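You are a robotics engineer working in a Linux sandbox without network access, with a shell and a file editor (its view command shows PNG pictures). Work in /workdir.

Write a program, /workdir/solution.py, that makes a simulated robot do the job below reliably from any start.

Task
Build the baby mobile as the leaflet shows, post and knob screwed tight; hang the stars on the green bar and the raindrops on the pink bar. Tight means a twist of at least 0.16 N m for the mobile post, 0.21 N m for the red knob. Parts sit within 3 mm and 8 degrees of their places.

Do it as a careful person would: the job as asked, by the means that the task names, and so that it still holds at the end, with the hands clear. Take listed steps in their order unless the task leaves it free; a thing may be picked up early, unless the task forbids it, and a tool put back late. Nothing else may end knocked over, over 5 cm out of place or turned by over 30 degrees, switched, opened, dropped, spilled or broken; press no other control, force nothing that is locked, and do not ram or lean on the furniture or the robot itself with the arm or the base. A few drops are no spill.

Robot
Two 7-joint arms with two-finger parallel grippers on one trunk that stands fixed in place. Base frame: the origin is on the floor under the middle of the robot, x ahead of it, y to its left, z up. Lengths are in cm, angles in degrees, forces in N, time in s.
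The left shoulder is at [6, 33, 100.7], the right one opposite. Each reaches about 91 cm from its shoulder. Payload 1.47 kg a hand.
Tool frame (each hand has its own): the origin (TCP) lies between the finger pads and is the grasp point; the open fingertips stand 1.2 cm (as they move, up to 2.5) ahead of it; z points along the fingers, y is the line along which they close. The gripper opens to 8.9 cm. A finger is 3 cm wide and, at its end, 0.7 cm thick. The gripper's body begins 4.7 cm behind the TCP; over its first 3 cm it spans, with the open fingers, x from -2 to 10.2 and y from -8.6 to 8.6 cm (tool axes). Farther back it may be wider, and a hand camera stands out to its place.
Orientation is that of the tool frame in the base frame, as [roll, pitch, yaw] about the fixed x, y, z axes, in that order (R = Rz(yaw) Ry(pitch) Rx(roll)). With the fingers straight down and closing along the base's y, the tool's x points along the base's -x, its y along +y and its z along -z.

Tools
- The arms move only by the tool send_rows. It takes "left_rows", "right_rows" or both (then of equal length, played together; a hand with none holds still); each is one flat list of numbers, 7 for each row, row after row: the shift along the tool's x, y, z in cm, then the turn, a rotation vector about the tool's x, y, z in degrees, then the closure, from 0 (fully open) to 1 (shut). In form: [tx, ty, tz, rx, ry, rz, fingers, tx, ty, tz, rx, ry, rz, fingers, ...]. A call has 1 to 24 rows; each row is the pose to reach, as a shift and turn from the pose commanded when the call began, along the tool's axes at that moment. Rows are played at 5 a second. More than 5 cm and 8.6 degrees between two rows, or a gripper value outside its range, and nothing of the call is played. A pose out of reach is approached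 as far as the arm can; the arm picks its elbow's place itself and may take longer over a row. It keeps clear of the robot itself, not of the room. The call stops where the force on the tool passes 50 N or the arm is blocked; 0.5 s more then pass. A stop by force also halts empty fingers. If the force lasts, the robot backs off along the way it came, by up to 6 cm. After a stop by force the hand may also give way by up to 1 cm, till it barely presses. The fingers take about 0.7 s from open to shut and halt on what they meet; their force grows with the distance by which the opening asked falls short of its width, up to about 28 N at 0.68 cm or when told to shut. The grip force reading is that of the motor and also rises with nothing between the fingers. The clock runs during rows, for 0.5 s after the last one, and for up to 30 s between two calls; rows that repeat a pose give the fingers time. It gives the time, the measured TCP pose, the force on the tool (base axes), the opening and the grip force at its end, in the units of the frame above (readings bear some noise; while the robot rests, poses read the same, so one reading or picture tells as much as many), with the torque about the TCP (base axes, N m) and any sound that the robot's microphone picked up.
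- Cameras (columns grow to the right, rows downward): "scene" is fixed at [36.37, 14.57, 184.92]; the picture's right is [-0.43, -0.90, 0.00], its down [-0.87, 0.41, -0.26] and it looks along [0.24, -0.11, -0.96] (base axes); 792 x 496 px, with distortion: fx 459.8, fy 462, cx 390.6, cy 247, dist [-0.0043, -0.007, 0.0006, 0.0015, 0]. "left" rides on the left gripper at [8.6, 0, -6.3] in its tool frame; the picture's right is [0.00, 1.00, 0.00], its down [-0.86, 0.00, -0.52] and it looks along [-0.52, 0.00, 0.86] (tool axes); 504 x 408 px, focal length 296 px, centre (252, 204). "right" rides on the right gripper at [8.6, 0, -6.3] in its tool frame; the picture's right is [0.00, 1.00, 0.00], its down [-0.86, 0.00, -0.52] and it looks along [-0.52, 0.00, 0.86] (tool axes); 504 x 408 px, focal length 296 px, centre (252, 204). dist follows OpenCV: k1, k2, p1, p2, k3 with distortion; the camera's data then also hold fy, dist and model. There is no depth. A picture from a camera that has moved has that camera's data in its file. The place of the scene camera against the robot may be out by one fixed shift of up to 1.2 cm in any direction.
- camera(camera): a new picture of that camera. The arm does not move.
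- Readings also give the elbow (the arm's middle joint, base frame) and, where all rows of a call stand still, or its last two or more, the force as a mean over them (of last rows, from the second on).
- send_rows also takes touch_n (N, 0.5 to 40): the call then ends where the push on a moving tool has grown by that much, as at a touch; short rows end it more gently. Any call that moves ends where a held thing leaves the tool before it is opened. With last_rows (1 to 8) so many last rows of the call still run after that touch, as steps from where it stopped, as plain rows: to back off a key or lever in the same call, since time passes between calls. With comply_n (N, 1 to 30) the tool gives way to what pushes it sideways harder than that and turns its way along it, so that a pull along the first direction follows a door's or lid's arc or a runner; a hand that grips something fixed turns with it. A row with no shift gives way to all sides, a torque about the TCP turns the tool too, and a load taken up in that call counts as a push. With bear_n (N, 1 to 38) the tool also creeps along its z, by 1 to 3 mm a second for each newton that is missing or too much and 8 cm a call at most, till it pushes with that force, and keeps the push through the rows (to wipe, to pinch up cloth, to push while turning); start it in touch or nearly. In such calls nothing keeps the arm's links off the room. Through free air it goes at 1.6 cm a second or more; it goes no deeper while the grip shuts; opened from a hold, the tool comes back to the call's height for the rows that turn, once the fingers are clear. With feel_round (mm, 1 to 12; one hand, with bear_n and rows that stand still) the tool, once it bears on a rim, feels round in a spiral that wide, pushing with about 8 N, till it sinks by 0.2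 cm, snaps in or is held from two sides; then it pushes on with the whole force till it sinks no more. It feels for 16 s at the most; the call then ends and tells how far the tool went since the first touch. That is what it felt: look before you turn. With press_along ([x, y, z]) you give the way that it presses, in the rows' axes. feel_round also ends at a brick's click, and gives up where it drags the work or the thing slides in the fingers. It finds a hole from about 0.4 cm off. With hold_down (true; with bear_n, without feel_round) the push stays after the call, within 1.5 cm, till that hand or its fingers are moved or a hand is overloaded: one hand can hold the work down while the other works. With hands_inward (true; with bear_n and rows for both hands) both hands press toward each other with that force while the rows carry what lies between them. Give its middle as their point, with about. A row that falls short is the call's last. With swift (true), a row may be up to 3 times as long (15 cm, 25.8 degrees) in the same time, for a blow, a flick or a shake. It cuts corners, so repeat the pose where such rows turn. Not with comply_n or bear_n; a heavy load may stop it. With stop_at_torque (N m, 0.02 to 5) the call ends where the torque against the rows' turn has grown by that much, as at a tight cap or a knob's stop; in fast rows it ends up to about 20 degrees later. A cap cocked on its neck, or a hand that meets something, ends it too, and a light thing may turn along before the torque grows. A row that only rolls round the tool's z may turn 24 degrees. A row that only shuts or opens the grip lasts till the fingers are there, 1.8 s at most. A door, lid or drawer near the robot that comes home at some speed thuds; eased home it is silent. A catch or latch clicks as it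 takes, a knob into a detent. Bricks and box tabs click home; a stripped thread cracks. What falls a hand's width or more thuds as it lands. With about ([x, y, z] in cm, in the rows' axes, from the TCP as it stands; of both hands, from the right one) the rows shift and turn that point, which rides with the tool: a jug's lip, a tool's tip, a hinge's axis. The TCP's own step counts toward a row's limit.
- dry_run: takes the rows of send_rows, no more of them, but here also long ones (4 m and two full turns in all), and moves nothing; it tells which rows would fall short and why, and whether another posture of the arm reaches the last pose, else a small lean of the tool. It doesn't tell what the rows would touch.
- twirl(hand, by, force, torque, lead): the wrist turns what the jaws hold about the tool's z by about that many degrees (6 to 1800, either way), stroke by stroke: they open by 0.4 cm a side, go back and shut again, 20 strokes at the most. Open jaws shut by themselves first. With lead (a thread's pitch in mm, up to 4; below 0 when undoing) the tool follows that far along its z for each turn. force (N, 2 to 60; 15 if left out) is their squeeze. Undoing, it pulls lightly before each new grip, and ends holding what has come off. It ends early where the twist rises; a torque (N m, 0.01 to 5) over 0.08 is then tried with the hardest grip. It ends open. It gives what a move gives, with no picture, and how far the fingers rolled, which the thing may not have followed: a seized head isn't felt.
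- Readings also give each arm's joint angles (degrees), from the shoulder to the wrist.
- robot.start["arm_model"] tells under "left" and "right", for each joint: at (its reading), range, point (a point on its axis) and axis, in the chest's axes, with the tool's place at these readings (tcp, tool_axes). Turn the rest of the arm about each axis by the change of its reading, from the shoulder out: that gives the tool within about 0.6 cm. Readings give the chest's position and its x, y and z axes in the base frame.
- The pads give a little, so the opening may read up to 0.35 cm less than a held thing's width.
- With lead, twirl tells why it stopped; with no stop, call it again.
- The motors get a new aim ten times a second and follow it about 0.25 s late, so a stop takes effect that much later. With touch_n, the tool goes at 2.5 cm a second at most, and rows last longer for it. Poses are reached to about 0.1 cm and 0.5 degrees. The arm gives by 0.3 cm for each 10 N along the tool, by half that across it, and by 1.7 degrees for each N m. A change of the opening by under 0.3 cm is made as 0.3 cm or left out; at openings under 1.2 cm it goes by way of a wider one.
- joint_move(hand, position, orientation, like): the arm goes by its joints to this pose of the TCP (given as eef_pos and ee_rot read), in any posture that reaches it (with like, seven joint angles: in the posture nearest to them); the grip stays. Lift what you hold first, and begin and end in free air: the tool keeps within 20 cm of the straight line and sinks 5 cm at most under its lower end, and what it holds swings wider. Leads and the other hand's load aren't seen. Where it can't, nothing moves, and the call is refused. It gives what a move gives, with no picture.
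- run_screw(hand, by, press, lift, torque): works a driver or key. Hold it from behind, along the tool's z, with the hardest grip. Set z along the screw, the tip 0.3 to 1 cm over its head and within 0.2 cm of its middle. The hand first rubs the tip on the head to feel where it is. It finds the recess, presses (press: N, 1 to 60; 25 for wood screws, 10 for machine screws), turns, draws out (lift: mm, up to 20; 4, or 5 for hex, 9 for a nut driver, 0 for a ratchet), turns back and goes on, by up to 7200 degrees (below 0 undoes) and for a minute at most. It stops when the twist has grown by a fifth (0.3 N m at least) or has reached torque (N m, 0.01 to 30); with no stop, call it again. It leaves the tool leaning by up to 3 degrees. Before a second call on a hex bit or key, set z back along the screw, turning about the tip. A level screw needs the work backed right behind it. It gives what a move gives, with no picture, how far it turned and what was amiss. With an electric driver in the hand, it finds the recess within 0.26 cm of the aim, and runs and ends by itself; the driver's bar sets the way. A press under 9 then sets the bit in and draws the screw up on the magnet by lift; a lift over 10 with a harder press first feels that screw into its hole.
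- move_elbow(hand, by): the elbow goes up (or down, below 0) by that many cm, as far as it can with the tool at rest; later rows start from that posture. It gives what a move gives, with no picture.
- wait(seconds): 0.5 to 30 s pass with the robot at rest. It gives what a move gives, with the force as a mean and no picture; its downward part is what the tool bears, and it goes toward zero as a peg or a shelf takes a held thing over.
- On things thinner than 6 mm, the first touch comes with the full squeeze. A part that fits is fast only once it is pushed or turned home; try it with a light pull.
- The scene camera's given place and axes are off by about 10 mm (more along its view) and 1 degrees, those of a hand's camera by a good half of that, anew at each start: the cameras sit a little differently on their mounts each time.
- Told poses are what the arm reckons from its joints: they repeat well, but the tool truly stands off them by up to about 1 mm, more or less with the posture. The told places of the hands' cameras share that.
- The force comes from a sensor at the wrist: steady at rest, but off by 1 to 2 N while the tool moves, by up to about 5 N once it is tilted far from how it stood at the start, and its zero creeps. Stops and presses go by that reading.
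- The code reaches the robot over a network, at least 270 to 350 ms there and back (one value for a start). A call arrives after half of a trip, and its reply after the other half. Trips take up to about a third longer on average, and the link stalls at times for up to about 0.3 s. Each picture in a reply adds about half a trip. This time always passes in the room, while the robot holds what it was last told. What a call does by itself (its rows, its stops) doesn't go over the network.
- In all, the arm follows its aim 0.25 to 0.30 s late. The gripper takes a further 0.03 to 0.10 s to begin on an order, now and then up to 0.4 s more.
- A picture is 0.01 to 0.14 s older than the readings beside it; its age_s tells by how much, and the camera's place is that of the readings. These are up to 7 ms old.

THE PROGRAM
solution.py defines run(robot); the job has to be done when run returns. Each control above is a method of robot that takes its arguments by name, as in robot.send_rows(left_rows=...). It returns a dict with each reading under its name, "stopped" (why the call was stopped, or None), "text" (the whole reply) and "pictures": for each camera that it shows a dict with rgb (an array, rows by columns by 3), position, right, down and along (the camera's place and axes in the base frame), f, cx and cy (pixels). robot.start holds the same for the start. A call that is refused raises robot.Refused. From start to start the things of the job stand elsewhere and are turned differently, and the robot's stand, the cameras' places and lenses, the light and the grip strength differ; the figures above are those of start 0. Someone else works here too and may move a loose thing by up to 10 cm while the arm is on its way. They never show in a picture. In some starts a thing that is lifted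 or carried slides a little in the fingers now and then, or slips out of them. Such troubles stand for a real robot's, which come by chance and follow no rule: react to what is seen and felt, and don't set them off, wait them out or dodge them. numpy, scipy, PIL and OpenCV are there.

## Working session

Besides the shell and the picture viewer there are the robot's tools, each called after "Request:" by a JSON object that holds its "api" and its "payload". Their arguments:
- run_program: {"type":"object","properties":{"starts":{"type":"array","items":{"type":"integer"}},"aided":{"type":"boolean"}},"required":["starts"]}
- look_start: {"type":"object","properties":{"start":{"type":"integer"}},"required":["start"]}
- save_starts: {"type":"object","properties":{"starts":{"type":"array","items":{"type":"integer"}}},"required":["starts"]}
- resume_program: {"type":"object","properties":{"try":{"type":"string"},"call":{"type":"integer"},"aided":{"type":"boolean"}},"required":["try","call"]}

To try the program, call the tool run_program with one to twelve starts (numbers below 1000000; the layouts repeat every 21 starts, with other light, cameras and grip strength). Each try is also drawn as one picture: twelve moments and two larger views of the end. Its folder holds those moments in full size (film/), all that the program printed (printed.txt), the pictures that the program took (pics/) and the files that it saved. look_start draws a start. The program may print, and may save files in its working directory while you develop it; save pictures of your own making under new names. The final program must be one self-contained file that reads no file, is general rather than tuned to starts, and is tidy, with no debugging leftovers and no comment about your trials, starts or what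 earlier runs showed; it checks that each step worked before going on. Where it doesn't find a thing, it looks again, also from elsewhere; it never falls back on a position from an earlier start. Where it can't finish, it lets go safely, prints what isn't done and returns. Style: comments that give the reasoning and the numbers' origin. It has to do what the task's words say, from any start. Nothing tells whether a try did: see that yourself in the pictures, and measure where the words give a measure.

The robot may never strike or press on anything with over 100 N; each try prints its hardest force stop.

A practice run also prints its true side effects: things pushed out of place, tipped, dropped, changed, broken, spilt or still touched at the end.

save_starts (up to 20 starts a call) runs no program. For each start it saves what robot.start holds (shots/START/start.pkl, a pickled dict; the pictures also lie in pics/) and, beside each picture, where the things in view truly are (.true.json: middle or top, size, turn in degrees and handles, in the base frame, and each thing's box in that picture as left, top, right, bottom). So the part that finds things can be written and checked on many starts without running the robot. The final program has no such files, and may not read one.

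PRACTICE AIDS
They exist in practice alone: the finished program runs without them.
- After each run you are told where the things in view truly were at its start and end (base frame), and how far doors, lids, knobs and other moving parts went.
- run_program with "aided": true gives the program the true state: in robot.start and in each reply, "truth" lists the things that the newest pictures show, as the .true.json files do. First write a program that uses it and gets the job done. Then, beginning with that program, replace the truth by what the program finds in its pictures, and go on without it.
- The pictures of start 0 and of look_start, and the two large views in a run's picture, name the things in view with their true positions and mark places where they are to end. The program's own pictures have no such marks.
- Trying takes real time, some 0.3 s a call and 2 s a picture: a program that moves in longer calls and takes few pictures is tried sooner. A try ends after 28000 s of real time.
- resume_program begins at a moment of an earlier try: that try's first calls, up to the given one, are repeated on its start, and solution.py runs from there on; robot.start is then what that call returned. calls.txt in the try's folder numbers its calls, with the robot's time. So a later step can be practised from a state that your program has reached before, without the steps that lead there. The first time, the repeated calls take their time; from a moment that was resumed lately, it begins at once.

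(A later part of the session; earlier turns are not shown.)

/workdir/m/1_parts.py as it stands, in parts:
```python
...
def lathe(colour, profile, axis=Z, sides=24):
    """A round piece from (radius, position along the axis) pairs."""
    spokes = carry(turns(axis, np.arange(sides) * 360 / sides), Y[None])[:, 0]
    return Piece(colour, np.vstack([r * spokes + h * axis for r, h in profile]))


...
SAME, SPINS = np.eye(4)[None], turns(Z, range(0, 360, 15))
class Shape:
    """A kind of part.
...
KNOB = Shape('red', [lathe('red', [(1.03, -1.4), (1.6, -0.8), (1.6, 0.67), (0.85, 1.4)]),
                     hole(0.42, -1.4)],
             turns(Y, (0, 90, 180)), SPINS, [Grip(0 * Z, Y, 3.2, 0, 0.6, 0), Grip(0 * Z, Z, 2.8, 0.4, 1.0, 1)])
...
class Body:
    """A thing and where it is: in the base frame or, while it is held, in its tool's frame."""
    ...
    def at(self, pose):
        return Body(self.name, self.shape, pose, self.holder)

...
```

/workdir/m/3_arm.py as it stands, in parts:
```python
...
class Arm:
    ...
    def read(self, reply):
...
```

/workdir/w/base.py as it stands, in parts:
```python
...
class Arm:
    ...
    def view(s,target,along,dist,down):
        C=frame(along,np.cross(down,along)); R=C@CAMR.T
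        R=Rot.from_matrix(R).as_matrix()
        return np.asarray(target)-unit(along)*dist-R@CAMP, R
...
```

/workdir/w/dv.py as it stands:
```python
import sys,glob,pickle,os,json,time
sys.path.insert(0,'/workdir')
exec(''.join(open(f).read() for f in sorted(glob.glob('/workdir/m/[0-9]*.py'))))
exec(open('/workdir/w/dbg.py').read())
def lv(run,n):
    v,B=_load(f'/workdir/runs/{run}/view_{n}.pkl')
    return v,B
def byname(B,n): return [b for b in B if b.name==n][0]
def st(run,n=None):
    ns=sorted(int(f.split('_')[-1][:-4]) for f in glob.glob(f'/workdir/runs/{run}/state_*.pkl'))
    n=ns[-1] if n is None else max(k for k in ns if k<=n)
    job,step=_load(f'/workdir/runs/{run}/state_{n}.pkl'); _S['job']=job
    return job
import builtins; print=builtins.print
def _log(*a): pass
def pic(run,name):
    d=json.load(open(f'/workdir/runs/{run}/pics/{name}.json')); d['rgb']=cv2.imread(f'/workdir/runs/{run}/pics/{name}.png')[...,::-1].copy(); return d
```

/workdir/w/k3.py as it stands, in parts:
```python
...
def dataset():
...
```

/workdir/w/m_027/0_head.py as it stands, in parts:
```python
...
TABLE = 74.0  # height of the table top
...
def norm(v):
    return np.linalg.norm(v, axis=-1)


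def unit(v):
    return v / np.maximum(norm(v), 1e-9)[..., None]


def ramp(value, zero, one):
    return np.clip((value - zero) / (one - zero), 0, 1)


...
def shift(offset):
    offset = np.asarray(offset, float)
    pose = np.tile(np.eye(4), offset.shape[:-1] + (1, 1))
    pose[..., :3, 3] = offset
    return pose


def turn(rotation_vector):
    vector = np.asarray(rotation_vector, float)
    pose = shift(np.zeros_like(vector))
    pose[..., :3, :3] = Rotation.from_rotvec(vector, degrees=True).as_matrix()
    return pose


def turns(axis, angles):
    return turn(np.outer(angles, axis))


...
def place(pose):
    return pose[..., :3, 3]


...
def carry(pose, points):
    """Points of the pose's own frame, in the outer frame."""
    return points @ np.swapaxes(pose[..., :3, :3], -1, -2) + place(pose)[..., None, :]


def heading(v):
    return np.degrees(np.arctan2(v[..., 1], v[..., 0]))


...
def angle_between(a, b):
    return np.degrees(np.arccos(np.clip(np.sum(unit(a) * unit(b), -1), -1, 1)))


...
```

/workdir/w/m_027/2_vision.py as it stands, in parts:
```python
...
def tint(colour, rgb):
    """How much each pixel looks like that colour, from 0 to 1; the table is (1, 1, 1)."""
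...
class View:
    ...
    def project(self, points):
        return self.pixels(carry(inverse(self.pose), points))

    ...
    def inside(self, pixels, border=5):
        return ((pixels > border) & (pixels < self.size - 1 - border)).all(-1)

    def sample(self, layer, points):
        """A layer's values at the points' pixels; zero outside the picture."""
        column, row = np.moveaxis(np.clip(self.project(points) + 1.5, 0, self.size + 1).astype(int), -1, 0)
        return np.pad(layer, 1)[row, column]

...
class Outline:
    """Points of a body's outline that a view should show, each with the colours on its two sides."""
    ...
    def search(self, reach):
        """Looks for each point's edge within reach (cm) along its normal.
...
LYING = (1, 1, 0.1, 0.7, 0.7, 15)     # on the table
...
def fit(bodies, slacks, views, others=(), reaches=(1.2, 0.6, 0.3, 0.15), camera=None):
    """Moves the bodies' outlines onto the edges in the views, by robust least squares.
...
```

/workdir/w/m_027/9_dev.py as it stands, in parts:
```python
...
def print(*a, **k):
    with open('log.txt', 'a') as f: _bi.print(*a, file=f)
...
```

```bash
cd /workdir; cat > w/k4.py <<'E'
exec(open('/workdir/w/k3.py').read())
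K5=Shape('red',KNOB.pieces,turns(Y,(0,90,180,46.5,134)),SPINS,KNOB.grips)
def mouth(view,poses):
    ring=SPINS[::3,:3,0]
    points=carry(poses,np.vstack([0.25*ring,0.85*ring])-1.4*Z)
    facing=-np.sum(unit(place(view.pose)-place(poses))*poses[:,:3,2],1)
    red=view.sample(view.rgb[...,0],points)
    dark=1-red[:,:8].min(1)/(np.median(red[:,8:],1)+1e-3)
    return ramp(facing,0.2,0.5)*view.sample(tint('red',view.rgb),points[:,8:]).mean(1)**2*(dark-0.35)
def way(body,views,others):
    poses=np.vstack([turns(Z,range(0,360,15 if abs(r[2,2])<0.9 else 360))@r for r in K5.rests])
    poses=shift(body.middle*(X+Y)+(TABLE+(body.height>1.5)*2.4)*Z)@poses
    sc=sum(mouth(v,poses) for v in views)
    keep=poses[sc>sc.max()-0.1]
    F=[fit([body.at(p)],[LYING],views,others,(0.4,0.15))[0] for p in keep]
    return sc.max(),F
for run,n,pose,ty,tt in dataset()[int(sys.argv[1])::2]:
    if run=='028_start101' and n>700: continue
    try: v,B=lv(run,n)
    except Exception as e: continue
    k=byname(B,'knob'); b=Body('knob',K5,pose); O=[x for x in B if x is not k and not x.holder]
    d=norm(place(pose)-place(v.pose))
    if not v.inside(v.project(place(pose)[None]))[0]: continue
    t=time.time(); s,F=way(b,[v],O)
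    by={}
    for f in F:
        a=int(round(angle_between(f.body.pose[:3,2],Z)/45)*45)
        if f.worth>by.get(a,(0,))[0]: by[a]=(f.worth,heading(f.body.pose[:3,2]),f.support)
    best=max(by,key=lambda a:by[a][0]) if by else None
    tr=int(round(tt/45)*45)
    ratio=max([w[0] for a,w in by.items() if a!=tr],default=0)/by[tr][0] if tr in by else 99
    if tt or ratio>1.0: print(run,n,'tt',tt,f'd{d:.0f} sc {s:.2f} n{len(F)} t{time.time()-t:.1f} ratio {ratio:.2f}',{a:(round(w[0],1),int(w[1]),round(w[2],2)) for a,w in by.items()},flush=True)
    else: print('ok',round(ratio,2))
E
for i in 0 1; do OMP_NUM_THREADS=1 python w/k4.py $i > w/k4_$i.txt 2>&1 & done; wait; cat w/k4_*.txt | grep -v ^ok | sed 's/np.float64//g' | sort | cut -c1-190; cat w/k4_*.txt | grep -c ^ok
```

```text
    k=byname(B,'knob'); b=Body('knob',K5,pose); O=[x for x in B if x is not k and not x.holder]
  File "/workdir/w/k4.py", line 21, in <module>
  File "<string>", line 8, in byname
022_start1 396 tt 0 d23 sc 0.00 n49 t0.6 ratio 1.11 {0: ((5.3), 80, (0.91)), 90: ((4.7), 179, (0.88)), 45: ((5.9), 178, (0.92))}
022_start1 399 tt 0 d15 sc 0.00 n47 t0.6 ratio 1.02 {0: ((5.8), -9, (0.92)), 90: ((5.3), -78, (0.88)), 45: ((5.9), 5, (0.9))}
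022_start1 418 tt 0 d15 sc 0.00 n46 t0.6 ratio 1.05 {0: ((5.7), 19, (0.92)), 90: ((5.4), 72, (0.88)), 45: ((6.0), 153, (0.91))}
022_start1 46 tt 0 d51 sc 0.00 n67 t0.8 ratio 3.85 {0: ((0.0), -167, (0.18)), 90: ((0.1), 134, (0.26)), 180: ((0.0), 45, (0.15)), 45: ((0.0), 44, (0.21)), 135: ((0.1), 14, (0.24))}
022_start3 465 tt 90 d27 sc 0.00 n57 t0.9 ratio 1.00 {0: ((5.2), -42, (0.91)), 90: ((5.2), 59, (0.9)), 45: ((4.9), -110, (0.88)), 135: ((5.2), 149, (0.89))}
022_start3 471 tt 90 d17 sc 0.00 n49 t0.7 ratio 0.56 {0: ((2.3), 120, (0.72)), 90: ((6.0), 66, (0.92)), 45: ((3.4), -43, (0.77))}
022_start3 490 tt 133 d27 sc 0.06 n51 t0.6 ratio 0.90 {0: ((4.4), 121, (0.86)), 90: ((5.9), 165, (0.92)), 45: ((5.6), -27, (0.92)), 135: ((6.6), 135, (0.93))}
022_start3 495 tt 133 d24 sc 0.51 n4 t0.1 ratio 0.00 {135: ((6.9), 132, (0.94))}
022_start3 50 tt 0 d51 sc 0.00 n62 t0.9 ratio 1.09 {0: ((4.2), 124, (0.88)), 90: ((4.5), 175, (0.89)), 180: ((0.1), -171, (0.29)), 45: ((3.1), 77, (0.79)), 135: ((3.2), -76, (0.8))}
022_start3 500 tt 133 d25 sc 0.43 n4 t0.1 ratio 0.00 {135: ((6.8), 140, (0.93))}
022_start3 503 tt 133 d16 sc 0.57 n3 t0.0 ratio 0.00 {135: ((6.8), 136, (0.92))}
022_start3 521 tt 133 d16 sc 0.57 n3 t0.0 ratio 0.00 {135: ((5.9), 146, (0.89))}
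022_start3 526 tt 133 d17 sc 0.48 n3 t0.0 ratio 0.00 {135: ((4.7), 148, (0.83))}
022_start3 545 tt 180 d18 sc 0.46 n1 t0.0 ratio 0.00 {180: ((5.5), 112, (0.86))}
022_start3 550 tt 180 d25 sc 0.53 n1 t0.0 ratio 0.00 {180: ((6.8), -173, (0.93))}
022_start3 554 tt 180 d17 sc 0.55 n1 t0.0 ratio 0.00 {180: ((7.3), -159, (0.93))}
022_start3 561 tt 180 d16 sc 0.48 n1 t0.0 ratio 0.00 {180: ((3.6), 168, (0.75))}
022_start3 579 tt 90 d15 sc 0.07 n42 t0.6 ratio 0.96 {0: ((4.4), -146, (0.84)), 90: ((6.4), 120, (0.92)), 45: ((6.2), -69, (0.92))}
022_start3 584 tt 90 d24 sc 0.00 n51 t0.6 ratio 0.99 {0: ((5.7), -41, (0.92)), 90: ((5.8), -135, (0.92)), 45: ((5.7), -149, (0.92)), 135: ((3.0), -58, (0.77))}
022_start3 587 tt 90 d16 sc 0.00 n47 t0.6 ratio 0.90 {0: ((5.9), 26, (0.92)), 90: ((6.6), -54, (0.93)), 45: ((5.5), -159, (0.88)), 135: ((3.1), -86, (0.74))}
022_start3 612 tt 0 d25 sc 0.00 n45 t0.5 ratio 1.04 {0: ((5.3), 10, (0.9)), 90: ((5.5), 16, (0.91)), 45: ((5.4), 119, (0.9))}
022_start4 50 tt 0 d46 sc 0.00 n55 t0.6 ratio 1.02 {0: ((4.5), 100, (0.89)), 90: ((4.6), 160, (0.89)), 45: ((4.5), -28, (0.88)), 135: ((4.2), -106, (0.87))}
023_start46 189 tt 0 d47 sc 0.00 n53 t0.6 ratio 1.11 {0: ((3.9), -122, (0.87)), 90: ((4.3), 167, (0.88)), 45: ((4.3), 16, (0.88)), 135: ((4.0), 122, (0.86))}
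023_start46 193 tt 0 d24 sc 0.00 n49 t0.6 ratio 1.24 {0: ((4.7), -177, (0.88)), 90: ((5.8), 163, (0.92)), 45: ((5.7), -1, (0.91))}
023_start46 49 tt 0 d46 sc 0.00 n56 t0.7 ratio 1.03 {0: ((4.4), 33, (0.89)), 90: ((4.6), -73, (0.89)), 180: ((2.6), -155, (0.73)), 45: ((4.5), 165, (0.89)), 135: ((4.4), -133, (0.88))}
023_start46 588 tt 0 d24 sc 0.00 n46 t0.5 ratio 1.10 {0: ((4.5), -7, (0.87)), 90: ((5.0), 30, (0.88)), 45: ((4.7), -138, (0.86))}
023_start47 510 tt 0 d25 sc 0.00 n46 t0.5 ratio 1.09 {0: ((5.4), 65, (0.91)), 90: ((5.7), 48, (0.91)), 45: ((5.9), 149, (0.92))}
023_start48 49 tt 0 d37 sc 0.00 n61 t0.7 ratio 129.82 {0: ((0.0), 120, (0.16)), 90: ((0.6), -30, (0.51)), 180: ((0.0), -104, (0.15)), 45: ((1.4), 93, (0.63)), 135: ((1.5), -75, (0.64))}
023_start48 572 tt 0 d35 sc 0.00 n50 t0.7 ratio 1.07 {0: ((4.6), -33, (0.89)), 90: ((4.9), -167, (0.9)), 45: ((5.0), 29, (0.9)), 135: ((3.4), 166, (0.81))}
023_start48 577 tt 0 d24 sc 0.00 n51 t0.7 ratio 1.05 {0: ((5.7), -179, (0.92)), 90: ((6.0), -119, (0.92)), 45: ((5.3), -30, (0.89)), 135: ((3.2), -16, (0.75))}
023_start48 602 tt 0 d24 sc 0.00 n46 t0.5 ratio 1.09 {0: ((5.5), 40, (0.91)), 90: ((5.6), -15, (0.9)), 45: ((5.9), -92, (0.92))}
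023_start48 605 tt 0 d16 sc 0.00 n54 t0.7 ratio 1.02 {0: ((5.6), 121, (0.9)), 90: ((5.7), 63, (0.91)), 45: ((5.0), -87, (0.87)), 135: ((3.3), -52, (0.75))}
023_start49 386 tt 0 d25 sc 0.00 n45 t0.6 ratio 1.07 {0: ((5.3), 47, (0.91)), 90: ((5.7), 15, (0.91)), 45: ((5.4), -40, (0.91))}
023_start49 389 tt 0 d17 sc 0.00 n52 t0.6 ratio 1.06 {0: ((5.7), 82, (0.91)), 90: ((6.0), 35, (0.92)), 45: ((6.0), -118, (0.91)), 135: ((4.4), -50, (0.83))}
023_start49 49 tt 0 d54 sc 0.00 n56 t0.7 ratio 1.05 {0: ((4.2), 104, (0.88)), 90: ((4.4), 176, (0.88)), 45: ((4.0), -43, (0.87)), 135: ((4.3), -91, (0.89))}
023_start50 49 tt 0 d46 sc 0.00 n56 t0.7 ratio 1.09 {0: ((4.1), 124, (0.88)), 90: ((4.4), -44, (0.89)), 45: ((4.3), -30, (0.89)), 135: ((4.2), 179, (0.86))}
023_start50 700 tt 0 d34 sc 0.00 n50 t0.7 ratio 1.13 {0: ((4.6), 77, (0.89)), 90: ((5.0), 31, (0.9)), 45: ((5.2), -165, (0.91)), 135: ((4.0), 41, (0.83))}
023_start50 706 tt 0 d23 sc 0.00 n49 t0.7 ratio 1.04 {0: ((5.2), 26, (0.91)), 90: ((5.4), 44, (0.91)), 45: ((5.1), -149, (0.88))}
023_start50 756 tt 0 d23 sc 0.00 n47 t0.5 ratio 1.02 {0: ((5.4), 23, (0.91)), 90: ((5.5), -132, (0.9)), 45: ((5.4), 50, (0.89))}
023_start50 782 tt 0 d23 sc 0.00 n47 t0.6 ratio 1.03 {0: ((5.5), 32, (0.91)), 90: ((5.6), 48, (0.92)), 45: ((5.7), 65, (0.91))}
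023_start50 808 tt 0 d23 sc 0.00 n45 t0.5 ratio 1.08 {0: ((5.2), 28, (0.9)), 90: ((5.6), -133, (0.9)), 45: ((5.4), -107, (0.89))}
023_start50 834 tt 0 d23 sc 0.00 n47 t0.6 ratio 1.06 {0: ((5.6), 33, (0.92)), 90: ((5.9), 48, (0.92)), 45: ((6.0), -94, (0.92))}
023_start50 860 tt 0 d23 sc 0.00 n46 t0.5 ratio 1.04 {0: ((5.6), 27, (0.92)), 90: ((5.8), 47, (0.92)), 45: ((5.9), -106, (0.91))}
023_start50 863 tt 0 d15 sc 0.00 n55 t0.7 ratio 1.00 {0: ((6.1), 84, (0.92)), 90: ((6.1), 50, (0.92)), 45: ((4.8), 166, (0.86)), 135: ((3.3), 29, (0.75))}
027_start63 365 tt 0 d23 sc 0.00 n46 t0.6 ratio 1.13 {0: ((5.1), 78, (0.9)), 90: ((5.8), -12, (0.92)), 45: ((5.7), 164, (0.91))}
027_start63 49 tt 0 d43 sc 0.00 n57 t0.7 ratio 1.08 {0: ((4.4), 43, (0.89)), 90: ((4.8), 179, (0.9)), 45: ((4.6), 150, (0.89)), 135: ((3.8), -109, (0.86))}
027_start63 57 tt 0 d23 sc 0.00 n49 t0.6 ratio 1.19 {0: ((5.2), -10, (0.91)), 90: ((5.1), 178, (0.89)), 45: ((6.2), 165, (0.92))}
027_start63 60 tt 0 d15 sc 0.00 n49 t0.7 ratio 1.11 {0: ((5.2), -41, (0.89)), 90: ((5.5), 16, (0.89)), 45: ((5.8), -121, (0.9))}
027_start63 78 tt 0 d15 sc 0.00 n47 t0.5 ratio 1.01 {0: ((5.2), 64, (0.89)), 90: ((5.1), 42, (0.88)), 45: ((5.3), 169, (0.88))}
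027_start65 143 tt 0 d25 sc 0.00 n49 t0.6 ratio 1.00 {0: ((5.1), 37, (0.9)), 90: ((5.1), 28, (0.9)), 45: ((4.5), -149, (0.85))}
027_start65 146 tt 0 d17 sc 0.00 n48 t0.6 ratio 1.04 {0: ((5.3), 25, (0.9)), 90: ((5.3), 91, (0.89)), 45: ((5.5), -60, (0.89))}
027_start65 164 tt 0 d17 sc 0.00 n45 t0.6 ratio 1.07 {0: ((4.9), 53, (0.88)), 90: ((5.2), -7, (0.88)), 45: ((4.7), -52, (0.85))}
027_start65 52 tt 0 d63 sc 0.00 n66 t0.8 ratio 28.65 {0: ((0.0), 76, (0.1)), 90: ((0.0), -150, (0.24)), 180: ((0.0), 157, (0.17)), 45: ((0.1), 119, (0.25)), 135: ((0.0), -90, (0.24))}
027_start65 531 tt 0 d25 sc 0.00 n46 t0.6 ratio 1.07 {0: ((5.4), 15, (0.91)), 90: ((5.3), 29, (0.9)), 45: ((5.8), -123, (0.91)), 135: ((4.0), -42, (0.81))}
027_start65 534 tt 0 d17 sc 0.00 n51 t0.6 ratio 1.01 {0: ((5.9), 80, (0.92)), 90: ((6.0), 34, (0.92)), 45: ((4.7), -120, (0.85)), 135: ((3.9), -61, (0.8))}
027_start67 218 tt 0 d24 sc 0.00 n49 t0.6 ratio 1.62 {0: ((3.3), -173, (0.79)), 90: ((5.4), -150, (0.9)), 45: ((3.6), -46, (0.8))}
027_start67 221 tt 0 d16 sc 0.00 n49 t0.6 ratio 1.08 {0: ((5.1), -129, (0.91)), 90: ((5.6), 0, (0.91)), 45: ((4.9), 166, (0.86))}
027_start67 50 tt 0 d45 sc 0.00 n53 t0.6 ratio 1.02 {0: ((4.3), 141, (0.88)), 90: ((4.4), 148, (0.88)), 45: ((4.3), 149, (0.88)), 135: ((4.3), -118, (0.88))}
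027_start67 505 tt 0 d24 sc 0.00 n45 t0.5 ratio 1.01 {0: ((5.5), 23, (0.91)), 90: ((5.6), 34, (0.91)), 45: ((5.2), 115, (0.89))}
027_start67 508 tt 0 d16 sc 0.00 n52 t0.8 ratio 1.03 {0: ((5.3), 106, (0.89)), 90: ((5.5), 45, (0.9)), 45: ((4.3), 115, (0.83)), 135: ((3.2), -61, (0.75))}
027_start67 640 tt 0 d24 sc 0.00 n46 t0.6 ratio 1.03 {0: ((5.6), 33, (0.91)), 90: ((5.7), -14, (0.92)), 45: ((5.7), -92, (0.91))}
027_start67 783 tt 0 d24 sc 0.00 n46 t0.5 ratio 1.11 {0: ((5.0), 37, (0.89)), 90: ((5.2), 52, (0.89)), 45: ((5.5), -103, (0.9))}
027_start73 363 tt 0 d23 sc 0.00 n47 t0.6 ratio 1.05 {0: ((5.3), 81, (0.91)), 90: ((5.4), -56, (0.9)), 45: ((5.6), -30, (0.9))}
027_start73 47 tt 0 d67 sc 0.01 n58 t0.5 ratio 1.11 {0: ((2.3), 79, (0.8)), 90: ((2.5), -163, (0.81)), 45: ((2.5), -86, (0.81)), 135: ((2.5), -152, (0.81))}
027_start74 51 tt 0 d56 sc 0.03 n62 t0.8 ratio 1.75 {0: ((2.5), -33, (0.76)), 90: ((4.2), -164, (0.88)), 45: ((4.3), -132, (0.89)), 135: ((4.2), -119, (0.88))}
027_start74 517 tt 0 d24 sc 0.00 n49 t0.6 ratio 1.02 {0: ((5.2), -14, (0.91)), 90: ((5.4), 0, (0.9)), 45: ((4.8), -165, (0.87))}
027_start74 520 tt 0 d16 sc 0.00 n49 t0.7 ratio 1.01 {0: ((5.5), 11, (0.91)), 90: ((5.6), -147, (0.89)), 45: ((5.2), 77, (0.87))}
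027_start74 538 tt 0 d16 sc 0.00 n49 t0.7 ratio 1.16 {0: ((4.8), 42, (0.87)), 90: ((5.5), 120, (0.9)), 45: ((4.6), 166, (0.84))}
027_start75 51 tt 0 d69 sc 0.00 n70 t1.0 ratio 205.44 {0: ((0.0), 66, (0.06)), 90: ((0.0), 104, (0.24)), 180: ((0.0), 167, (0.08)), 45: ((0.0), 120, (0.19)), 135: ((0.0), 13, (0.24))}
027_start75 569 tt 0 d24 sc 0.00 n46 t0.6 ratio 1.07 {0: ((5.0), 62, (0.89)), 90: ((5.4), 31, (0.9)), 45: ((5.0), -150, (0.88))}
027_start77 495 tt 0 d24 sc 0.00 n46 t0.6 ratio 1.03 {0: ((5.5), 49, (0.91)), 90: ((5.6), 63, (0.92)), 45: ((5.6), -91, (0.91))}
027_start77 498 tt 0 d16 sc 0.00 n51 t0.5 ratio 1.00 {0: ((5.9), 122, (0.92)), 90: ((6.0), -76, (0.92)), 45: ((5.5), 76, (0.88)), 135: ((3.5), 46, (0.77))}
027_start77 51 tt 0 d63 sc 0.00 n69 t1.0 ratio 774.53 {0: ((0.0), -15, (0.03)), 90: ((0.0), 89, (0.18)), 180: ((0.0), 12, (0.14)), 45: ((0.0), 119, (0.15)), 135: ((0.0), 59, (0.13))}
027_start81 447 tt 0 d24 sc 0.00 n46 t0.6 ratio 1.05 {0: ((5.6), 33, (0.91)), 90: ((5.8), -27, (0.92)), 45: ((5.6), -89, (0.91))}
027_start81 52 tt 0 d51 sc 0.00 n55 t0.7 ratio 1.07 {0: ((4.3), 16, (0.88)), 90: ((4.3), 160, (0.89)), 45: ((4.3), 177, (0.88)), 135: ((4.5), -136, (0.89))}
027_start82 365 tt 0 d24 sc 0.00 n47 t0.6 ratio 1.10 {0: ((5.2), 25, (0.9)), 90: ((5.7), -132, (0.9)), 45: ((5.2), 133, (0.89)), 135: ((2.9), -29, (0.74))}
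027_start82 51 tt 0 d51 sc 0.00 n63 t0.8 ratio 1.10 {0: ((4.1), 109, (0.87)), 90: ((4.4), 145, (0.89)), 180: ((2.1), -76, (0.69)), 45: ((4.0), -133, (0.87)), 135: ((3.6), -148, (0.85))}
027_start83 566 tt 0 d25 sc 0.00 n47 t0.6 ratio 1.03 {0: ((5.5), 23, (0.91)), 90: ((5.6), 48, (0.91)), 45: ((5.6), -105, (0.91))}
028_start100 392 tt 0 d24 sc 0.00 n49 t0.6 ratio 1.09 {0: ((5.2), 42, (0.91)), 90: ((5.6), 13, (0.91)), 45: ((5.7), -94, (0.91)), 135: ((3.5), 29, (0.78))}
028_start100 395 tt 0 d17 sc 0.00 n54 t0.6 ratio 1.01 {0: ((6.1), 141, (0.92)), 90: ((6.2), 94, (0.92)), 45: ((4.5), -151, (0.84)), 135: ((3.2), 14, (0.76))}
028_start100 52 tt 0 d69 sc 0.00 n72 t0.8 ratio 8.29 {0: ((0.0), -170, (0.2)), 90: ((0.1), 76, (0.34)), 180: ((0.0), -73, (0.19)), 45: ((0.0), -14, (0.23)), 135: ((0.0), 89, (0.24))}
028_start101 374 tt 0 d24 sc 0.00 n49 t0.6 ratio 1.03 {0: ((5.4), 7, (0.91)), 90: ((5.0), 43, (0.88)), 45: ((5.6), -91, (0.9))}
028_start101 377 tt 0 d16 sc 0.00 n48 t0.5 ratio 1.04 {0: ((5.4), 11, (0.9)), 90: ((5.7), 57, (0.9)), 45: ((5.7), 81, (0.9)), 135: ((3.4), -14, (0.75))}
028_start101 396 tt 0 d16 sc 0.00 n45 t0.6 ratio 1.06 {0: ((5.8), -52, (0.92)), 90: ((5.7), -117, (0.9)), 45: ((6.1), -166, (0.91))}
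028_start101 400 tt 0 d24 sc 0.00 n48 t0.6 ratio 1.15 {0: ((5.1), -2, (0.89)), 90: ((5.9), 45, (0.92)), 45: ((5.7), -107, (0.92)), 135: ((4.5), 16, (0.82))}
028_start101 428 tt 180 d47 sc 0.24 n1 t0.0 ratio 0.00 {180: ((4.1), 161, (0.87))}
028_start101 433 tt 180 d25 sc 0.38 n1 t0.0 ratio 0.00 {180: ((6.8), -114, (0.93))}
028_start101 437 tt 180 d17 sc 0.43 n1 t0.0 ratio 0.00 {180: ((6.6), -126, (0.92))}
028_start101 455 tt 180 d16 sc 0.42 n1 t0.0 ratio 0.00 {180: ((7.4), -106, (0.94))}
028_start101 459 tt 180 d24 sc 0.49 n1 t0.0 ratio 0.00 {180: ((6.8), -117, (0.93))}
028_start101 462 tt 180 d16 sc 0.53 n1 t0.0 ratio 0.00 {180: ((7.5), -159, (0.94))}
028_start101 681 tt 180 d16 sc 0.54 n1 t0.0 ratio 0.00 {180: ((7.5), 178, (0.94))}
028_start101 684 tt 180 d24 sc 0.51 n1 t0.0 ratio 0.00 {180: ((7.0), -153, (0.94))}
028_start101 687 tt 180 d16 sc 0.53 n1 t0.0 ratio 0.00 {180: ((7.6), -170, (0.94))}
028_start85 401 tt 0 d24 sc 0.00 n49 t0.5 ratio 1.01 {0: ((5.7), 25, (0.92)), 90: ((5.6), 61, (0.92)), 45: ((5.7), -104, (0.92)), 135: ((4.0), -15, (0.79))}
028_start85 51 tt 0 d54 sc 0.00 n60 t0.7 ratio 1.20 {0: ((3.8), 124, (0.87)), 90: ((4.5), 174, (0.89)), 45: ((4.1), -12, (0.87)), 135: ((3.9), -118, (0.87))}
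028_start87 494 tt 0 d24 sc 0.00 n49 t0.8 ratio 1.16 {0: ((5.2), -115, (0.91)), 90: ((5.2), 90, (0.89)), 45: ((6.0), -89, (0.92))}
028_start87 515 tt 0 d16 sc 0.00 n49 t0.6 ratio 1.09 {0: ((5.1), -85, (0.91)), 90: ((3.4), 165, (0.78)), 45: ((5.6), 72, (0.89))}
028_start87 521 tt 0 d16 sc 0.00 n52 t0.7 ratio 1.08 {0: ((5.6), -79, (0.9)), 90: ((5.9), -61, (0.92)), 45: ((6.1), 85, (0.91)), 135: ((4.2), 82, (0.79))}
028_start90 375 tt 0 d24 sc 0.00 n52 t0.8 ratio 1.01 {0: ((5.6), 80, (0.92)), 90: ((5.7), 176, (0.91)), 45: ((5.5), -25, (0.9)), 135: ((3.9), -59, (0.81))}
028_start92 621 tt 0 d23 sc 0.00 n49 t0.6 ratio 1.13 {0: ((5.3), -129, (0.91)), 90: ((5.1), 29, (0.89)), 45: ((6.0), -2, (0.92))}
028_start93 103 tt 0 d17 sc 0.00 n49 t0.6 ratio 1.05 {0: ((5.0), -135, (0.89)), 90: ((5.2), -163, (0.88)), 45: ((3.3), 16, (0.77))}
028_start93 80 tt 0 d17 sc 0.00 n51 t0.4 ratio 1.10 {0: ((4.5), 177, (0.86)), 90: ((4.9), -153, (0.88)), 45: ((3.3), -16, (0.77)), 135: ((1.0), -6, (0.54))}
028_start94 400 tt 0 d24 sc 0.00 n47 t0.3 ratio 1.06 {0: ((5.3), 77, (0.91)), 90: ((5.5), -50, (0.9)), 45: ((5.7), -30, (0.9))}
028_start97 50 tt 0 d49 sc 0.00 n53 t0.6 ratio 1.14 {0: ((4.0), 113, (0.88)), 90: ((4.4), -178, (0.89)), 45: ((4.5), -74, (0.89)), 135: ((4.2), -91, (0.88))}
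028_start99 51 tt 0 d37 sc 0.00 n52 t0.6 ratio 1.12 {0: ((4.3), 97, (0.86)), 90: ((4.8), 5, (0.9)), 45: ((3.8), 75, (0.83)), 135: ((3.5), -29, (0.81))}
IndexError: list index out of range
Traceback (most recent call last):
63
```

```bash
cd /workdir; cat > w/k5.py <<'E'
exec(open('/workdir/w/k3.py').read())
from scipy.optimize import minimize
def mk(pr): return Shape('red',[lathe('red',pr),KNOB.pieces[1]],turns(Y,(0,90,180,46.5,134)),SPINS,KNOB.grips)
def resid(b,views,others):
    R=[];M=[]
    for v in views:
        o=Outline(v,b,others)
        if not len(o.edges): continue
        l,n,off,m=o.search(0.25); R.append(off*l[:,2]/v.matrix[0,0]); M.append(m*(o.inner=='red'))
    return np.concatenate(R),np.concatenate(M)
D=[]
for run,n,pose,ty,tt in dataset():
    if run=='028_start101' and n>700: continue
    try: v,B=lv(run,n); k=byname(B,'knob')
    except Exception as e: continue
    if norm(place(pose)-place(v.pose))>26 or not v.inside(v.project(place(pose)[None]))[0]: continue
    D.append((run,n,pose,tt,v,[x for x in B if x is not k and not x.holder]))
if __name__=='__main__' and 'k5' in sys.argv[0]:
    # profile: offsets versus height on the knob
    H=[]
    for run,n,pose,tt,v,O in D:
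        if tt not in(0,180): continue
        b=Body('knob',KNOB,shift(place(pose))@turn(tt*Y))
        b=fit([b],[(1,1,1,1e-4,1e-4,1e-4)],[v],O,(0.5,0.25,0.15))[0].body
        o=Outline(v,b,O); l,nn,off,m=o.search(0.25)
        H+=[(e[2],norm(e[:2]),x,tt) for e,x,w,c in zip(o.edges,off*l[:,2]/v.matrix[0,0],m,o.inner) if w>.8 and c=='red']
    H=np.array(H)
    for a in np.arange(-1.45,1.45,.15):
        s=(H[:,0]>a)&(H[:,0]<=a+.15)
        if s.sum(): print(f'z {H[s,0].mean():.2f} r {H[s,1].mean():.2f} n {s.sum()} off {np.median(H[s,2]):.3f} sd {H[s,2].std():.3f}')
E
OMP_NUM_THREADS=1 python w/k5.py
```

```text
z -1.38 r 1.04 n 66 off 0.037 sd 0.043
z -1.18 r 1.24 n 4 off 0.016 sd 0.027
z -1.02 r 1.39 n 5 off 0.038 sd 0.047
z -0.88 r 1.53 n 7 off 0.037 sd 0.044
z -0.80 r 1.59 n 2604 off 0.001 sd 0.034
z -0.68 r 1.60 n 174 off 0.003 sd 0.039
z -0.43 r 1.60 n 172 off -0.003 sd 0.034
z -0.19 r 1.60 n 163 off -0.012 sd 0.034
z 0.06 r 1.60 n 184 off -0.010 sd 0.031
z 0.30 r 1.60 n 172 off -0.007 sd 0.025
z 0.55 r 1.60 n 228 off -0.001 sd 0.027
z 0.67 r 1.59 n 3972 off -0.002 sd 0.025
z 0.89 r 1.38 n 16 off 0.009 sd 0.037
z 1.03 r 1.23 n 16 off 0.025 sd 0.034
z 1.18 r 1.07 n 15 off 0.030 sd 0.024
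z 1.33 r 0.93 n 16 off 0.037 sd 0.027
z 1.40 r 0.84 n 58 off 0.025 sd 0.026
```

```bash
cd /workdir; cat > w/k6.py <<'E'
exec(open('/workdir/w/k5.py').read())
K5=mk([(1.06,-1.42),(1.6,-0.82),(1.6,0.68),(0.88,1.42)])
def rough(b,views,O):
    r,m=resid(b,views,O); return np.sqrt((np.minimum(r**2,0.02)*m).sum()/(m.sum()+1e-6))
prev=None
for run,n,pose,tt,v,O in D[int(sys.argv[1])::2] if len(sys.argv)>1 and sys.argv[1]!='p' else D:
    views=[v]
    if sys.argv[1]=='p':
        ok=prev and prev[0]==run and n-prev[1]<5; views=[prev[2],v] if ok else None; prev=(run,n,v)
        if not ok: continue
    by={}
    for r in K5.rests:
        a=int(round(angle_between(r[:3,2],Z)/45)*45)
        for y in turns(Z,range(0,360,20 if abs(r[2,2])<0.9 else 360)):
            b=Body('knob',K5,shift(place(pose)*(X+Y)+TABLE*Z)@y@r)
            b=fit([b],[(1,1,0.3,.7,.7,15)],views,O,(0.4,0.2))[0].body
            by[a]=min(by.get(a,9),rough(b,views,O))
    tr=int(round(tt/45)*45)
    print(run,n,tt,f'd{norm(place(pose)-place(v.pose)):.0f}',' '.join(f'{a}:{by[a]*1000:.0f}' for a in sorted(by)),f'r45 {by[45]/by[0]:.2f} r90 {by[90]/by[0]:.2f}',flush=True)
E
(OMP_NUM_THREADS=1 python w/k6.py 0 > w/k4_0.txt 2>&1 & OMP_NUM_THREADS=1 python w/k6.py p > w/k4_1.txt 2>&1 ; wait); cat w/k4_0.txt; echo; cat w/k4_1.txt
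```

```text
022_start1 396 0 d23 0:20 45:73 90:66 135:66 180:27 r45 3.71 r90 3.40
022_start1 418 0 d15 0:19 45:49 90:48 135:54 180:23 r45 2.56 r90 2.52
022_start1 424 0 d16 0:21 45:50 90:46 135:48 180:23 r45 2.35 r90 2.15
022_start3 444 0 d17 0:39 45:67 90:67 135:66 180:38 r45 1.72 r90 1.71
022_start3 495 133 d24 0:69 45:40 90:53 135:45 180:66 r45 0.58 r90 0.77
022_start3 503 133 d16 0:61 45:32 90:53 135:35 180:63 r45 0.53 r90 0.87
022_start3 526 133 d17 0:50 45:45 90:39 135:41 180:49 r45 0.88 r90 0.77
022_start3 550 180 d25 0:37 45:48 90:51 135:53 180:43 r45 1.31 r90 1.38
022_start3 561 180 d16 0:56 45:51 90:50 135:46 180:60 r45 0.91 r90 0.89
022_start3 584 90 d24 0:33 45:49 90:39 135:52 180:34 r45 1.47 r90 1.18
022_start3 605 0 d16 0:32 45:53 90:44 135:54 180:33 r45 1.65 r90 1.37
022_start3 615 0 d17 0:24 45:48 90:46 135:49 180:26 r45 2.02 r90 1.93
023_start46 196 0 d16 0:18 45:51 90:56 135:51 180:20 r45 2.90 r90 3.18
023_start46 588 0 d24 0:52 45:60 90:62 135:62 180:57 r45 1.16 r90 1.19
023_start47 510 0 d25 0:31 45:52 90:43 135:52 180:40 r45 1.65 r90 1.38
023_start48 577 0 d24 0:31 45:58 90:47 135:59 180:28 r45 1.89 r90 1.52
023_start48 599 0 d16 0:27 45:47 90:46 135:46 180:29 r45 1.74 r90 1.69
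023_start48 605 0 d16 0:30 45:51 90:50 135:52 180:32 r45 1.68 r90 1.65
023_start49 389 0 d17 0:30 45:51 90:46 135:48 180:31 r45 1.73 r90 1.57
023_start50 709 0 d15 0:18 45:60 90:64 135:57 180:20 r45 3.39 r90 3.61
023_start50 730 0 d23 0:34 45:57 90:56 135:58 180:39 r45 1.67 r90 1.65
023_start50 753 0 d15 0:19 45:50 90:47 135:43 180:22 r45 2.62 r90 2.49
023_start50 759 0 d15 0:17 45:51 90:44 135:52 180:19 r45 2.98 r90 2.58
023_start50 782 0 d23 0:31 45:56 90:51 135:60 180:38 r45 1.79 r90 1.62
023_start50 805 0 d15 0:18 45:50 90:49 135:50 180:23 r45 2.78 r90 2.76
023_start50 811 0 d15 0:16 45:51 90:47 135:52 180:18 r45 3.10 r90 2.86
023_start50 834 0 d23 0:31 45:53 90:55 135:58 180:37 r45 1.72 r90 1.77
023_start50 857 0 d16 0:24 45:60 90:44 135:50 180:24 r45 2.49 r90 1.82
023_start50 863 0 d15 0:17 45:49 90:47 135:51 180:19 r45 2.89 r90 2.78
027_start63 60 0 d15 0:30 45:50 90:51 135:51 180:35 r45 1.65 r90 1.69
027_start63 365 0 d23 0:39 45:50 90:51 135:51 180:46 r45 1.29 r90 1.31
027_start65 143 0 d25 0:48 45:96 90:81 135:100 180:56 r45 1.98 r90 1.67
027_start65 164 0 d17 0:42 45:63 90:57 135:62 180:44 r45 1.51 r90 1.37
027_start65 507 0 d18 0:43 45:79 90:70 135:76 180:46 r45 1.84 r90 1.64
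027_start65 531 0 d25 0:43 45:59 90:53 135:61 180:46 r45 1.37 r90 1.22
027_start67 218 0 d24 0:71 45:83 90:66 135:83 180:72 r45 1.17 r90 0.94
027_start67 239 0 d16 0:29 45:64 90:65 135:64 180:30 r45 2.24 r90 2.27
027_start67 508 0 d16 0:41 45:57 90:43 135:57 180:43 r45 1.39 r90 1.05
027_start67 640 0 d24 0:44 45:56 90:52 135:56 180:46 r45 1.29 r90 1.18
027_start67 780 0 d16 0:24 45:53 90:44 135:51 180:26 r45 2.25 r90 1.85
027_start67 786 0 d16 0:30 45:46 90:49 135:43 180:32 r45 1.54 r90 1.63
027_start73 366 0 d15 0:18 45:52 90:50 135:53 180:21 r45 2.90 r90 2.81
027_start74 520 0 d16 0:27 45:52 90:54 135:55 180:28 r45 1.93 r90 2.01
027_start74 541 0 d24 0:34 45:56 90:55 135:60 180:37 r45 1.64 r90 1.62
027_start75 569 0 d24 0:46 45:57 90:56 135:57 180:49 r45 1.23 r90 1.21
027_start77 495 0 d24 0:30 45:56 90:49 135:58 180:38 r45 1.86 r90 1.63
027_start81 423 0 d24 0:29 45:84 90:68 135:84 180:38 r45 2.93 r90 2.37
027_start81 444 0 d15 0:30 45:50 90:54 135:59 180:33 r45 1.70 r90 1.84
027_start81 450 0 d16 0:22 45:46 90:48 135:52 180:25 r45 2.07 r90 2.17
027_start82 344 0 d17 0:28 45:56 90:53 135:56 180:32 r45 2.00 r90 1.87
027_start82 365 0 d24 0:46 45:65 90:61 135:63 180:51 r45 1.39 r90 1.31
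027_start83 566 0 d25 0:39 45:60 90:56 135:61 180:43 r45 1.52 r90 1.42
028_start100 392 0 d24 0:42 45:60 90:57 135:61 180:48 r45 1.43 r90 1.35
028_start101 374 0 d24 0:41 45:76 90:62 135:73 180:43 r45 1.86 r90 1.51
028_start101 396 0 d16 0:19 45:49 90:48 135:52 180:22 r45 2.53 r90 2.46
028_start101 403 0 d16 0:36 45:47 90:54 135:48 180:38 r45 1.31 r90 1.50
028_start101 437 180 d17 0:46 45:53 90:53 135:54 180:47 r45 1.16 r90 1.16
028_start101 459 180 d24 0:37 45:50 90:48 135:48 180:37 r45 1.35 r90 1.30
028_start101 681 180 d16 0:26 45:48 90:49 135:49 180:29 r45 1.84 r90 1.89
028_start101 687 180 d16 0:24 45:46 90:48 135:45 180:29 r45 1.91 r90 2.01
028_start85 380 0 d16 0:22 45:56 90:56 135:60 180:28 r45 2.59 r90 2.62
028_start85 401 0 d24 0:47 45:66 90:58 135:66 180:54 r45 1.40 r90 1.22
028_start87 494 0 d24 0:22 45:51 90:59 135:48 180:21 r45 2.31 r90 2.65
028_start87 515 0 d16 0:14 45:52 90:68 135:50 180:12 r45 3.69 r90 4.77
028_start87 521 0 d16 0:35 45:39 90:47 135:45 180:37 r45 1.13 r90 1.36
028_start90 378 0 d17 0:26 45:53 90:44 135:56 180:28 r45 2.05 r90 1.69
028_start90 400 0 d24 0:33 45:56 90:53 135:61 180:42 r45 1.70 r90 1.60
028_start92 621 0 d23 0:18 45:55 90:59 135:54 180:22 r45 3.01 r90 3.22
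028_start92 642 0 d15 0:14 45:52 90:64 135:52 180:11 r45 3.71 r90 4.56
028_start92 649 0 d15 0:39 45:43 90:54 135:41 180:43 r45 1.11 r90 1.38
028_start93 84 0 d17 0:48 45:83 90:75 135:77 180:53 r45 1.73 r90 1.56
028_start93 371 0 d25 0:49 45:62 90:52 135:58 180:59 r45 1.26 r90 1.05
028_start94 400 0 d24 0:50 45:63 90:61 135:67 180:53 r45 1.26 r90 1.21
028_start97 156 0 d24 0:35 45:49 90:52 135:53 180:42 r45 1.39 r90 1.49
028_start97 178 0 d17 0:26 45:75 90:68 135:65 180:32 r45 2.86 r90 2.59
028_start97 449 0 d16 0:16 45:53 90:50 135:52 180:20 r45 3.28 r90 3.08

022_start1 399 0 d15 0:27 45:60 90:59 135:61 180:23 r45 2.22 r90 2.20
022_start1 421 0 d23 0:37 45:63 90:62 135:60 180:37 r45 1.71 r90 1.67
022_start1 424 0 d16 0:39 45:56 90:51 135:56 180:41 r45 1.44 r90 1.30
022_start3 444 0 d17 0:41 45:62 90:67 135:63 180:47 r45 1.50 r90 1.61
022_start3 503 133 d16 0:58 45:39 90:59 135:40 180:58 r45 0.66 r90 1.01
022_start3 554 180 d17 0:29 45:53 90:51 135:53 180:33 r45 1.82 r90 1.77
022_start3 587 90 d16 0:51 45:53 90:43 135:53 180:49 r45 1.04 r90 0.84
022_start3 615 0 d17 0:32 45:56 90:51 135:58 180:36 r45 1.77 r90 1.62
023_start46 196 0 d16 0:42 45:58 90:57 135:57 180:42 r45 1.36 r90 1.35
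023_start46 591 0 d16 0:42 45:55 90:53 135:59 180:43 r45 1.32 r90 1.28
023_start47 513 0 d17 0:36 45:44 90:47 135:44 180:35 r45 1.23 r90 1.30
023_start48 580 0 d16 0:32 45:63 90:51 135:66 180:35 r45 1.97 r90 1.59
023_start48 602 0 d24 0:32 45:53 90:48 135:53 180:32 r45 1.67 r90 1.52
023_start48 605 0 d16 0:32 45:56 90:53 135:56 180:33 r45 1.76 r90 1.66
023_start49 389 0 d17 0:31 45:50 90:50 135:51 180:31 r45 1.62 r90 1.62
023_start50 709 0 d15 0:29 45:63 90:71 135:62 180:31 r45 2.18 r90 2.44
023_start50 730 0 d23 0:57 45:72 90:71 135:72 180:58 r45 1.26 r90 1.25
023_start50 733 0 d15 0:32 45:58 90:52 135:57 180:34 r45 1.80 r90 1.62
023_start50 756 0 d23 0:27 45:63 90:56 135:65 180:29 r45 2.36 r90 2.12
023_start50 759 0 d15 0:30 45:57 90:52 135:57 180:32 r45 1.86 r90 1.70
023_start50 782 0 d23 0:39 45:64 90:59 135:69 180:41 r45 1.64 r90 1.51
023_start50 785 0 d15 0:31 45:55 90:51 135:54 180:31 r45 1.75 r90 1.65
023_start50 808 0 d23 0:37 45:59 90:56 135:58 180:37 r45 1.63 r90 1.53
023_start50 811 0 d15 0:31 45:59 90:50 135:59 180:32 r45 1.91 r90 1.64
023_start50 834 0 d23 0:31 45:61 90:54 135:61 180:31 r45 2.00 r90 1.77
023_start50 837 0 d15 0:26 45:53 90:50 135:52 180:26 r45 2.05 r90 1.93
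023_start50 860 0 d23 0:31 45:56 90:50 135:58 180:31 r45 1.82 r90 1.61
023_start50 863 0 d15 0:25 45:54 90:52 135:56 180:27 r45 2.14 r90 2.05
027_start63 60 0 d15 0:39 45:62 90:55 135:61 180:39 r45 1.58 r90 1.41
027_start63 368 0 d15 0:32 45:52 90:51 135:51 180:35 r45 1.63 r90 1.58
027_start65 146 0 d17 0:49 45:77 90:69 135:78 180:46 r45 1.59 r90 1.41
027_start65 507 0 d18 0:62 45:77 90:71 135:80 180:64 r45 1.24 r90 1.14
027_start65 531 0 d25 0:48 45:61 90:66 135:64 180:49 r45 1.27 r90 1.37
027_start65 534 0 d17 0:41 45:57 90:52 135:61 180:41 r45 1.40 r90 1.27
027_start67 221 0 d16 0:54 45:72 90:63 135:72 180:56 r45 1.33 r90 1.17
027_start67 508 0 d16 0:42 45:54 90:56 135:55 180:41 r45 1.30 r90 1.34
027_start67 640 0 d24 0:34 45:50 90:50 135:48 180:36 r45 1.48 r90 1.46
027_start67 643 0 d16 0:35 45:52 90:51 135:49 180:39 r45 1.50 r90 1.48
027_start67 783 0 d24 0:39 45:54 90:53 135:53 180:40 r45 1.39 r90 1.35
027_start67 786 0 d16 0:37 45:54 90:52 135:53 180:38 r45 1.46 r90 1.42
027_start73 366 0 d15 0:44 45:64 90:56 135:64 180:43 r45 1.47 r90 1.29
027_start74 520 0 d16 0:33 45:67 90:65 135:68 180:34 r45 2.01 r90 1.97
027_start74 541 0 d24 0:35 45:61 90:59 135:62 180:36 r45 1.73 r90 1.68
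027_start74 544 0 d16 0:36 45:56 90:52 135:58 180:35 r45 1.58 r90 1.46
027_start75 572 0 d16 0:46 45:60 90:58 135:57 180:47 r45 1.30 r90 1.27
027_start77 498 0 d16 0:28 45:51 90:47 135:50 180:31 r45 1.84 r90 1.71
027_start81 426 0 d15 0:27 45:66 90:64 135:66 180:30 r45 2.48 r90 2.38
027_start81 447 0 d24 0:45 45:61 90:60 135:63 180:44 r45 1.34 r90 1.32
027_start81 450 0 d16 0:30 45:50 90:50 135:52 180:31 r45 1.65 r90 1.66
027_start82 344 0 d17 0:33 45:69 90:65 135:67 180:37 r45 2.06 r90 1.95
027_start82 365 0 d24 0:68 45:73 90:73 135:73 180:67 r45 1.07 r90 1.08
027_start82 368 0 d16 0:44 45:62 90:60 135:61 180:44 r45 1.38 r90 1.36
027_start83 569 0 d17 0:36 45:55 90:53 135:57 180:35 r45 1.55 r90 1.48
028_start100 395 0 d17 0:33 45:58 90:52 135:57 180:34 r45 1.76 r90 1.58
028_start101 377 0 d16 0:36 45:57 90:56 135:60 180:36 r45 1.59 r90 1.54
028_start101 400 0 d24 0:38 45:55 90:55 135:56 180:42 r45 1.45 r90 1.46
028_start101 403 0 d16 0:47 45:58 90:53 135:56 180:47 r45 1.22 r90 1.12
028_start101 437 180 d17 0:42 45:62 90:60 135:62 180:45 r45 1.46 r90 1.42
028_start101 459 180 d24 0:41 45:62 90:60 135:64 180:43 r45 1.53 r90 1.49
028_start101 462 180 d16 0:37 45:52 90:48 135:51 180:38 r45 1.40 r90 1.29
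028_start101 684 180 d24 0:32 45:46 90:53 135:47 180:34 r45 1.44 r90 1.64
028_start101 687 180 d16 0:28 45:50 90:49 135:50 180:29 r45 1.76 r90 1.73
028_start85 380 0 d16 0:32 45:71 90:68 135:75 180:34 r45 2.24 r90 2.12
028_start85 401 0 d24 0:51 45:66 90:62 135:66 180:51 r45 1.28 r90 1.20
028_start85 404 0 d16 0:49 45:61 90:52 135:64 180:51 r45 1.23 r90 1.06
028_start87 497 0 d16 0:25 45:50 90:68 135:50 180:26 r45 1.96 r90 2.66
028_start87 518 0 d24 0:42 45:62 90:68 135:63 180:41 r45 1.48 r90 1.63
028_start87 521 0 d16 0:34 45:42 90:51 135:44 180:34 r45 1.25 r90 1.53
028_start90 378 0 d17 0:43 45:57 90:49 135:57 180:43 r45 1.31 r90 1.14
028_start90 400 0 d24 0:36 45:62 90:50 135:61 180:35 r45 1.74 r90 1.40
028_start90 403 0 d17 0:34 45:56 90:49 135:56 180:34 r45 1.64 r90 1.43
028_start92 624 0 d15 0:25 45:55 90:68 135:53 180:26 r45 2.23 r90 2.77
028_start92 646 0 d23 0:40 45:62 90:68 135:64 180:40 r45 1.56 r90 1.69
028_start92 649 0 d15 0:40 45:49 90:57 135:50 180:40 r45 1.21 r90 1.41
028_start93 84 0 d17 0:41 45:70 90:66 135:69 180:44 r45 1.70 r90 1.60
028_start93 374 0 d17 0:47 45:62 90:59 135:63 180:50 r45 1.32 r90 1.27
028_start94 403 0 d16 0:40 45:58 90:52 135:60 180:40 r45 1.44 r90 1.30
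028_start97 159 0 d17 0:31 45:58 90:54 135:60 180:33 r45 1.85 r90 1.72
028_start97 449 0 d16 0:37 45:59 90:50 135:59 180:42 r45 1.58 r90 1.34
```

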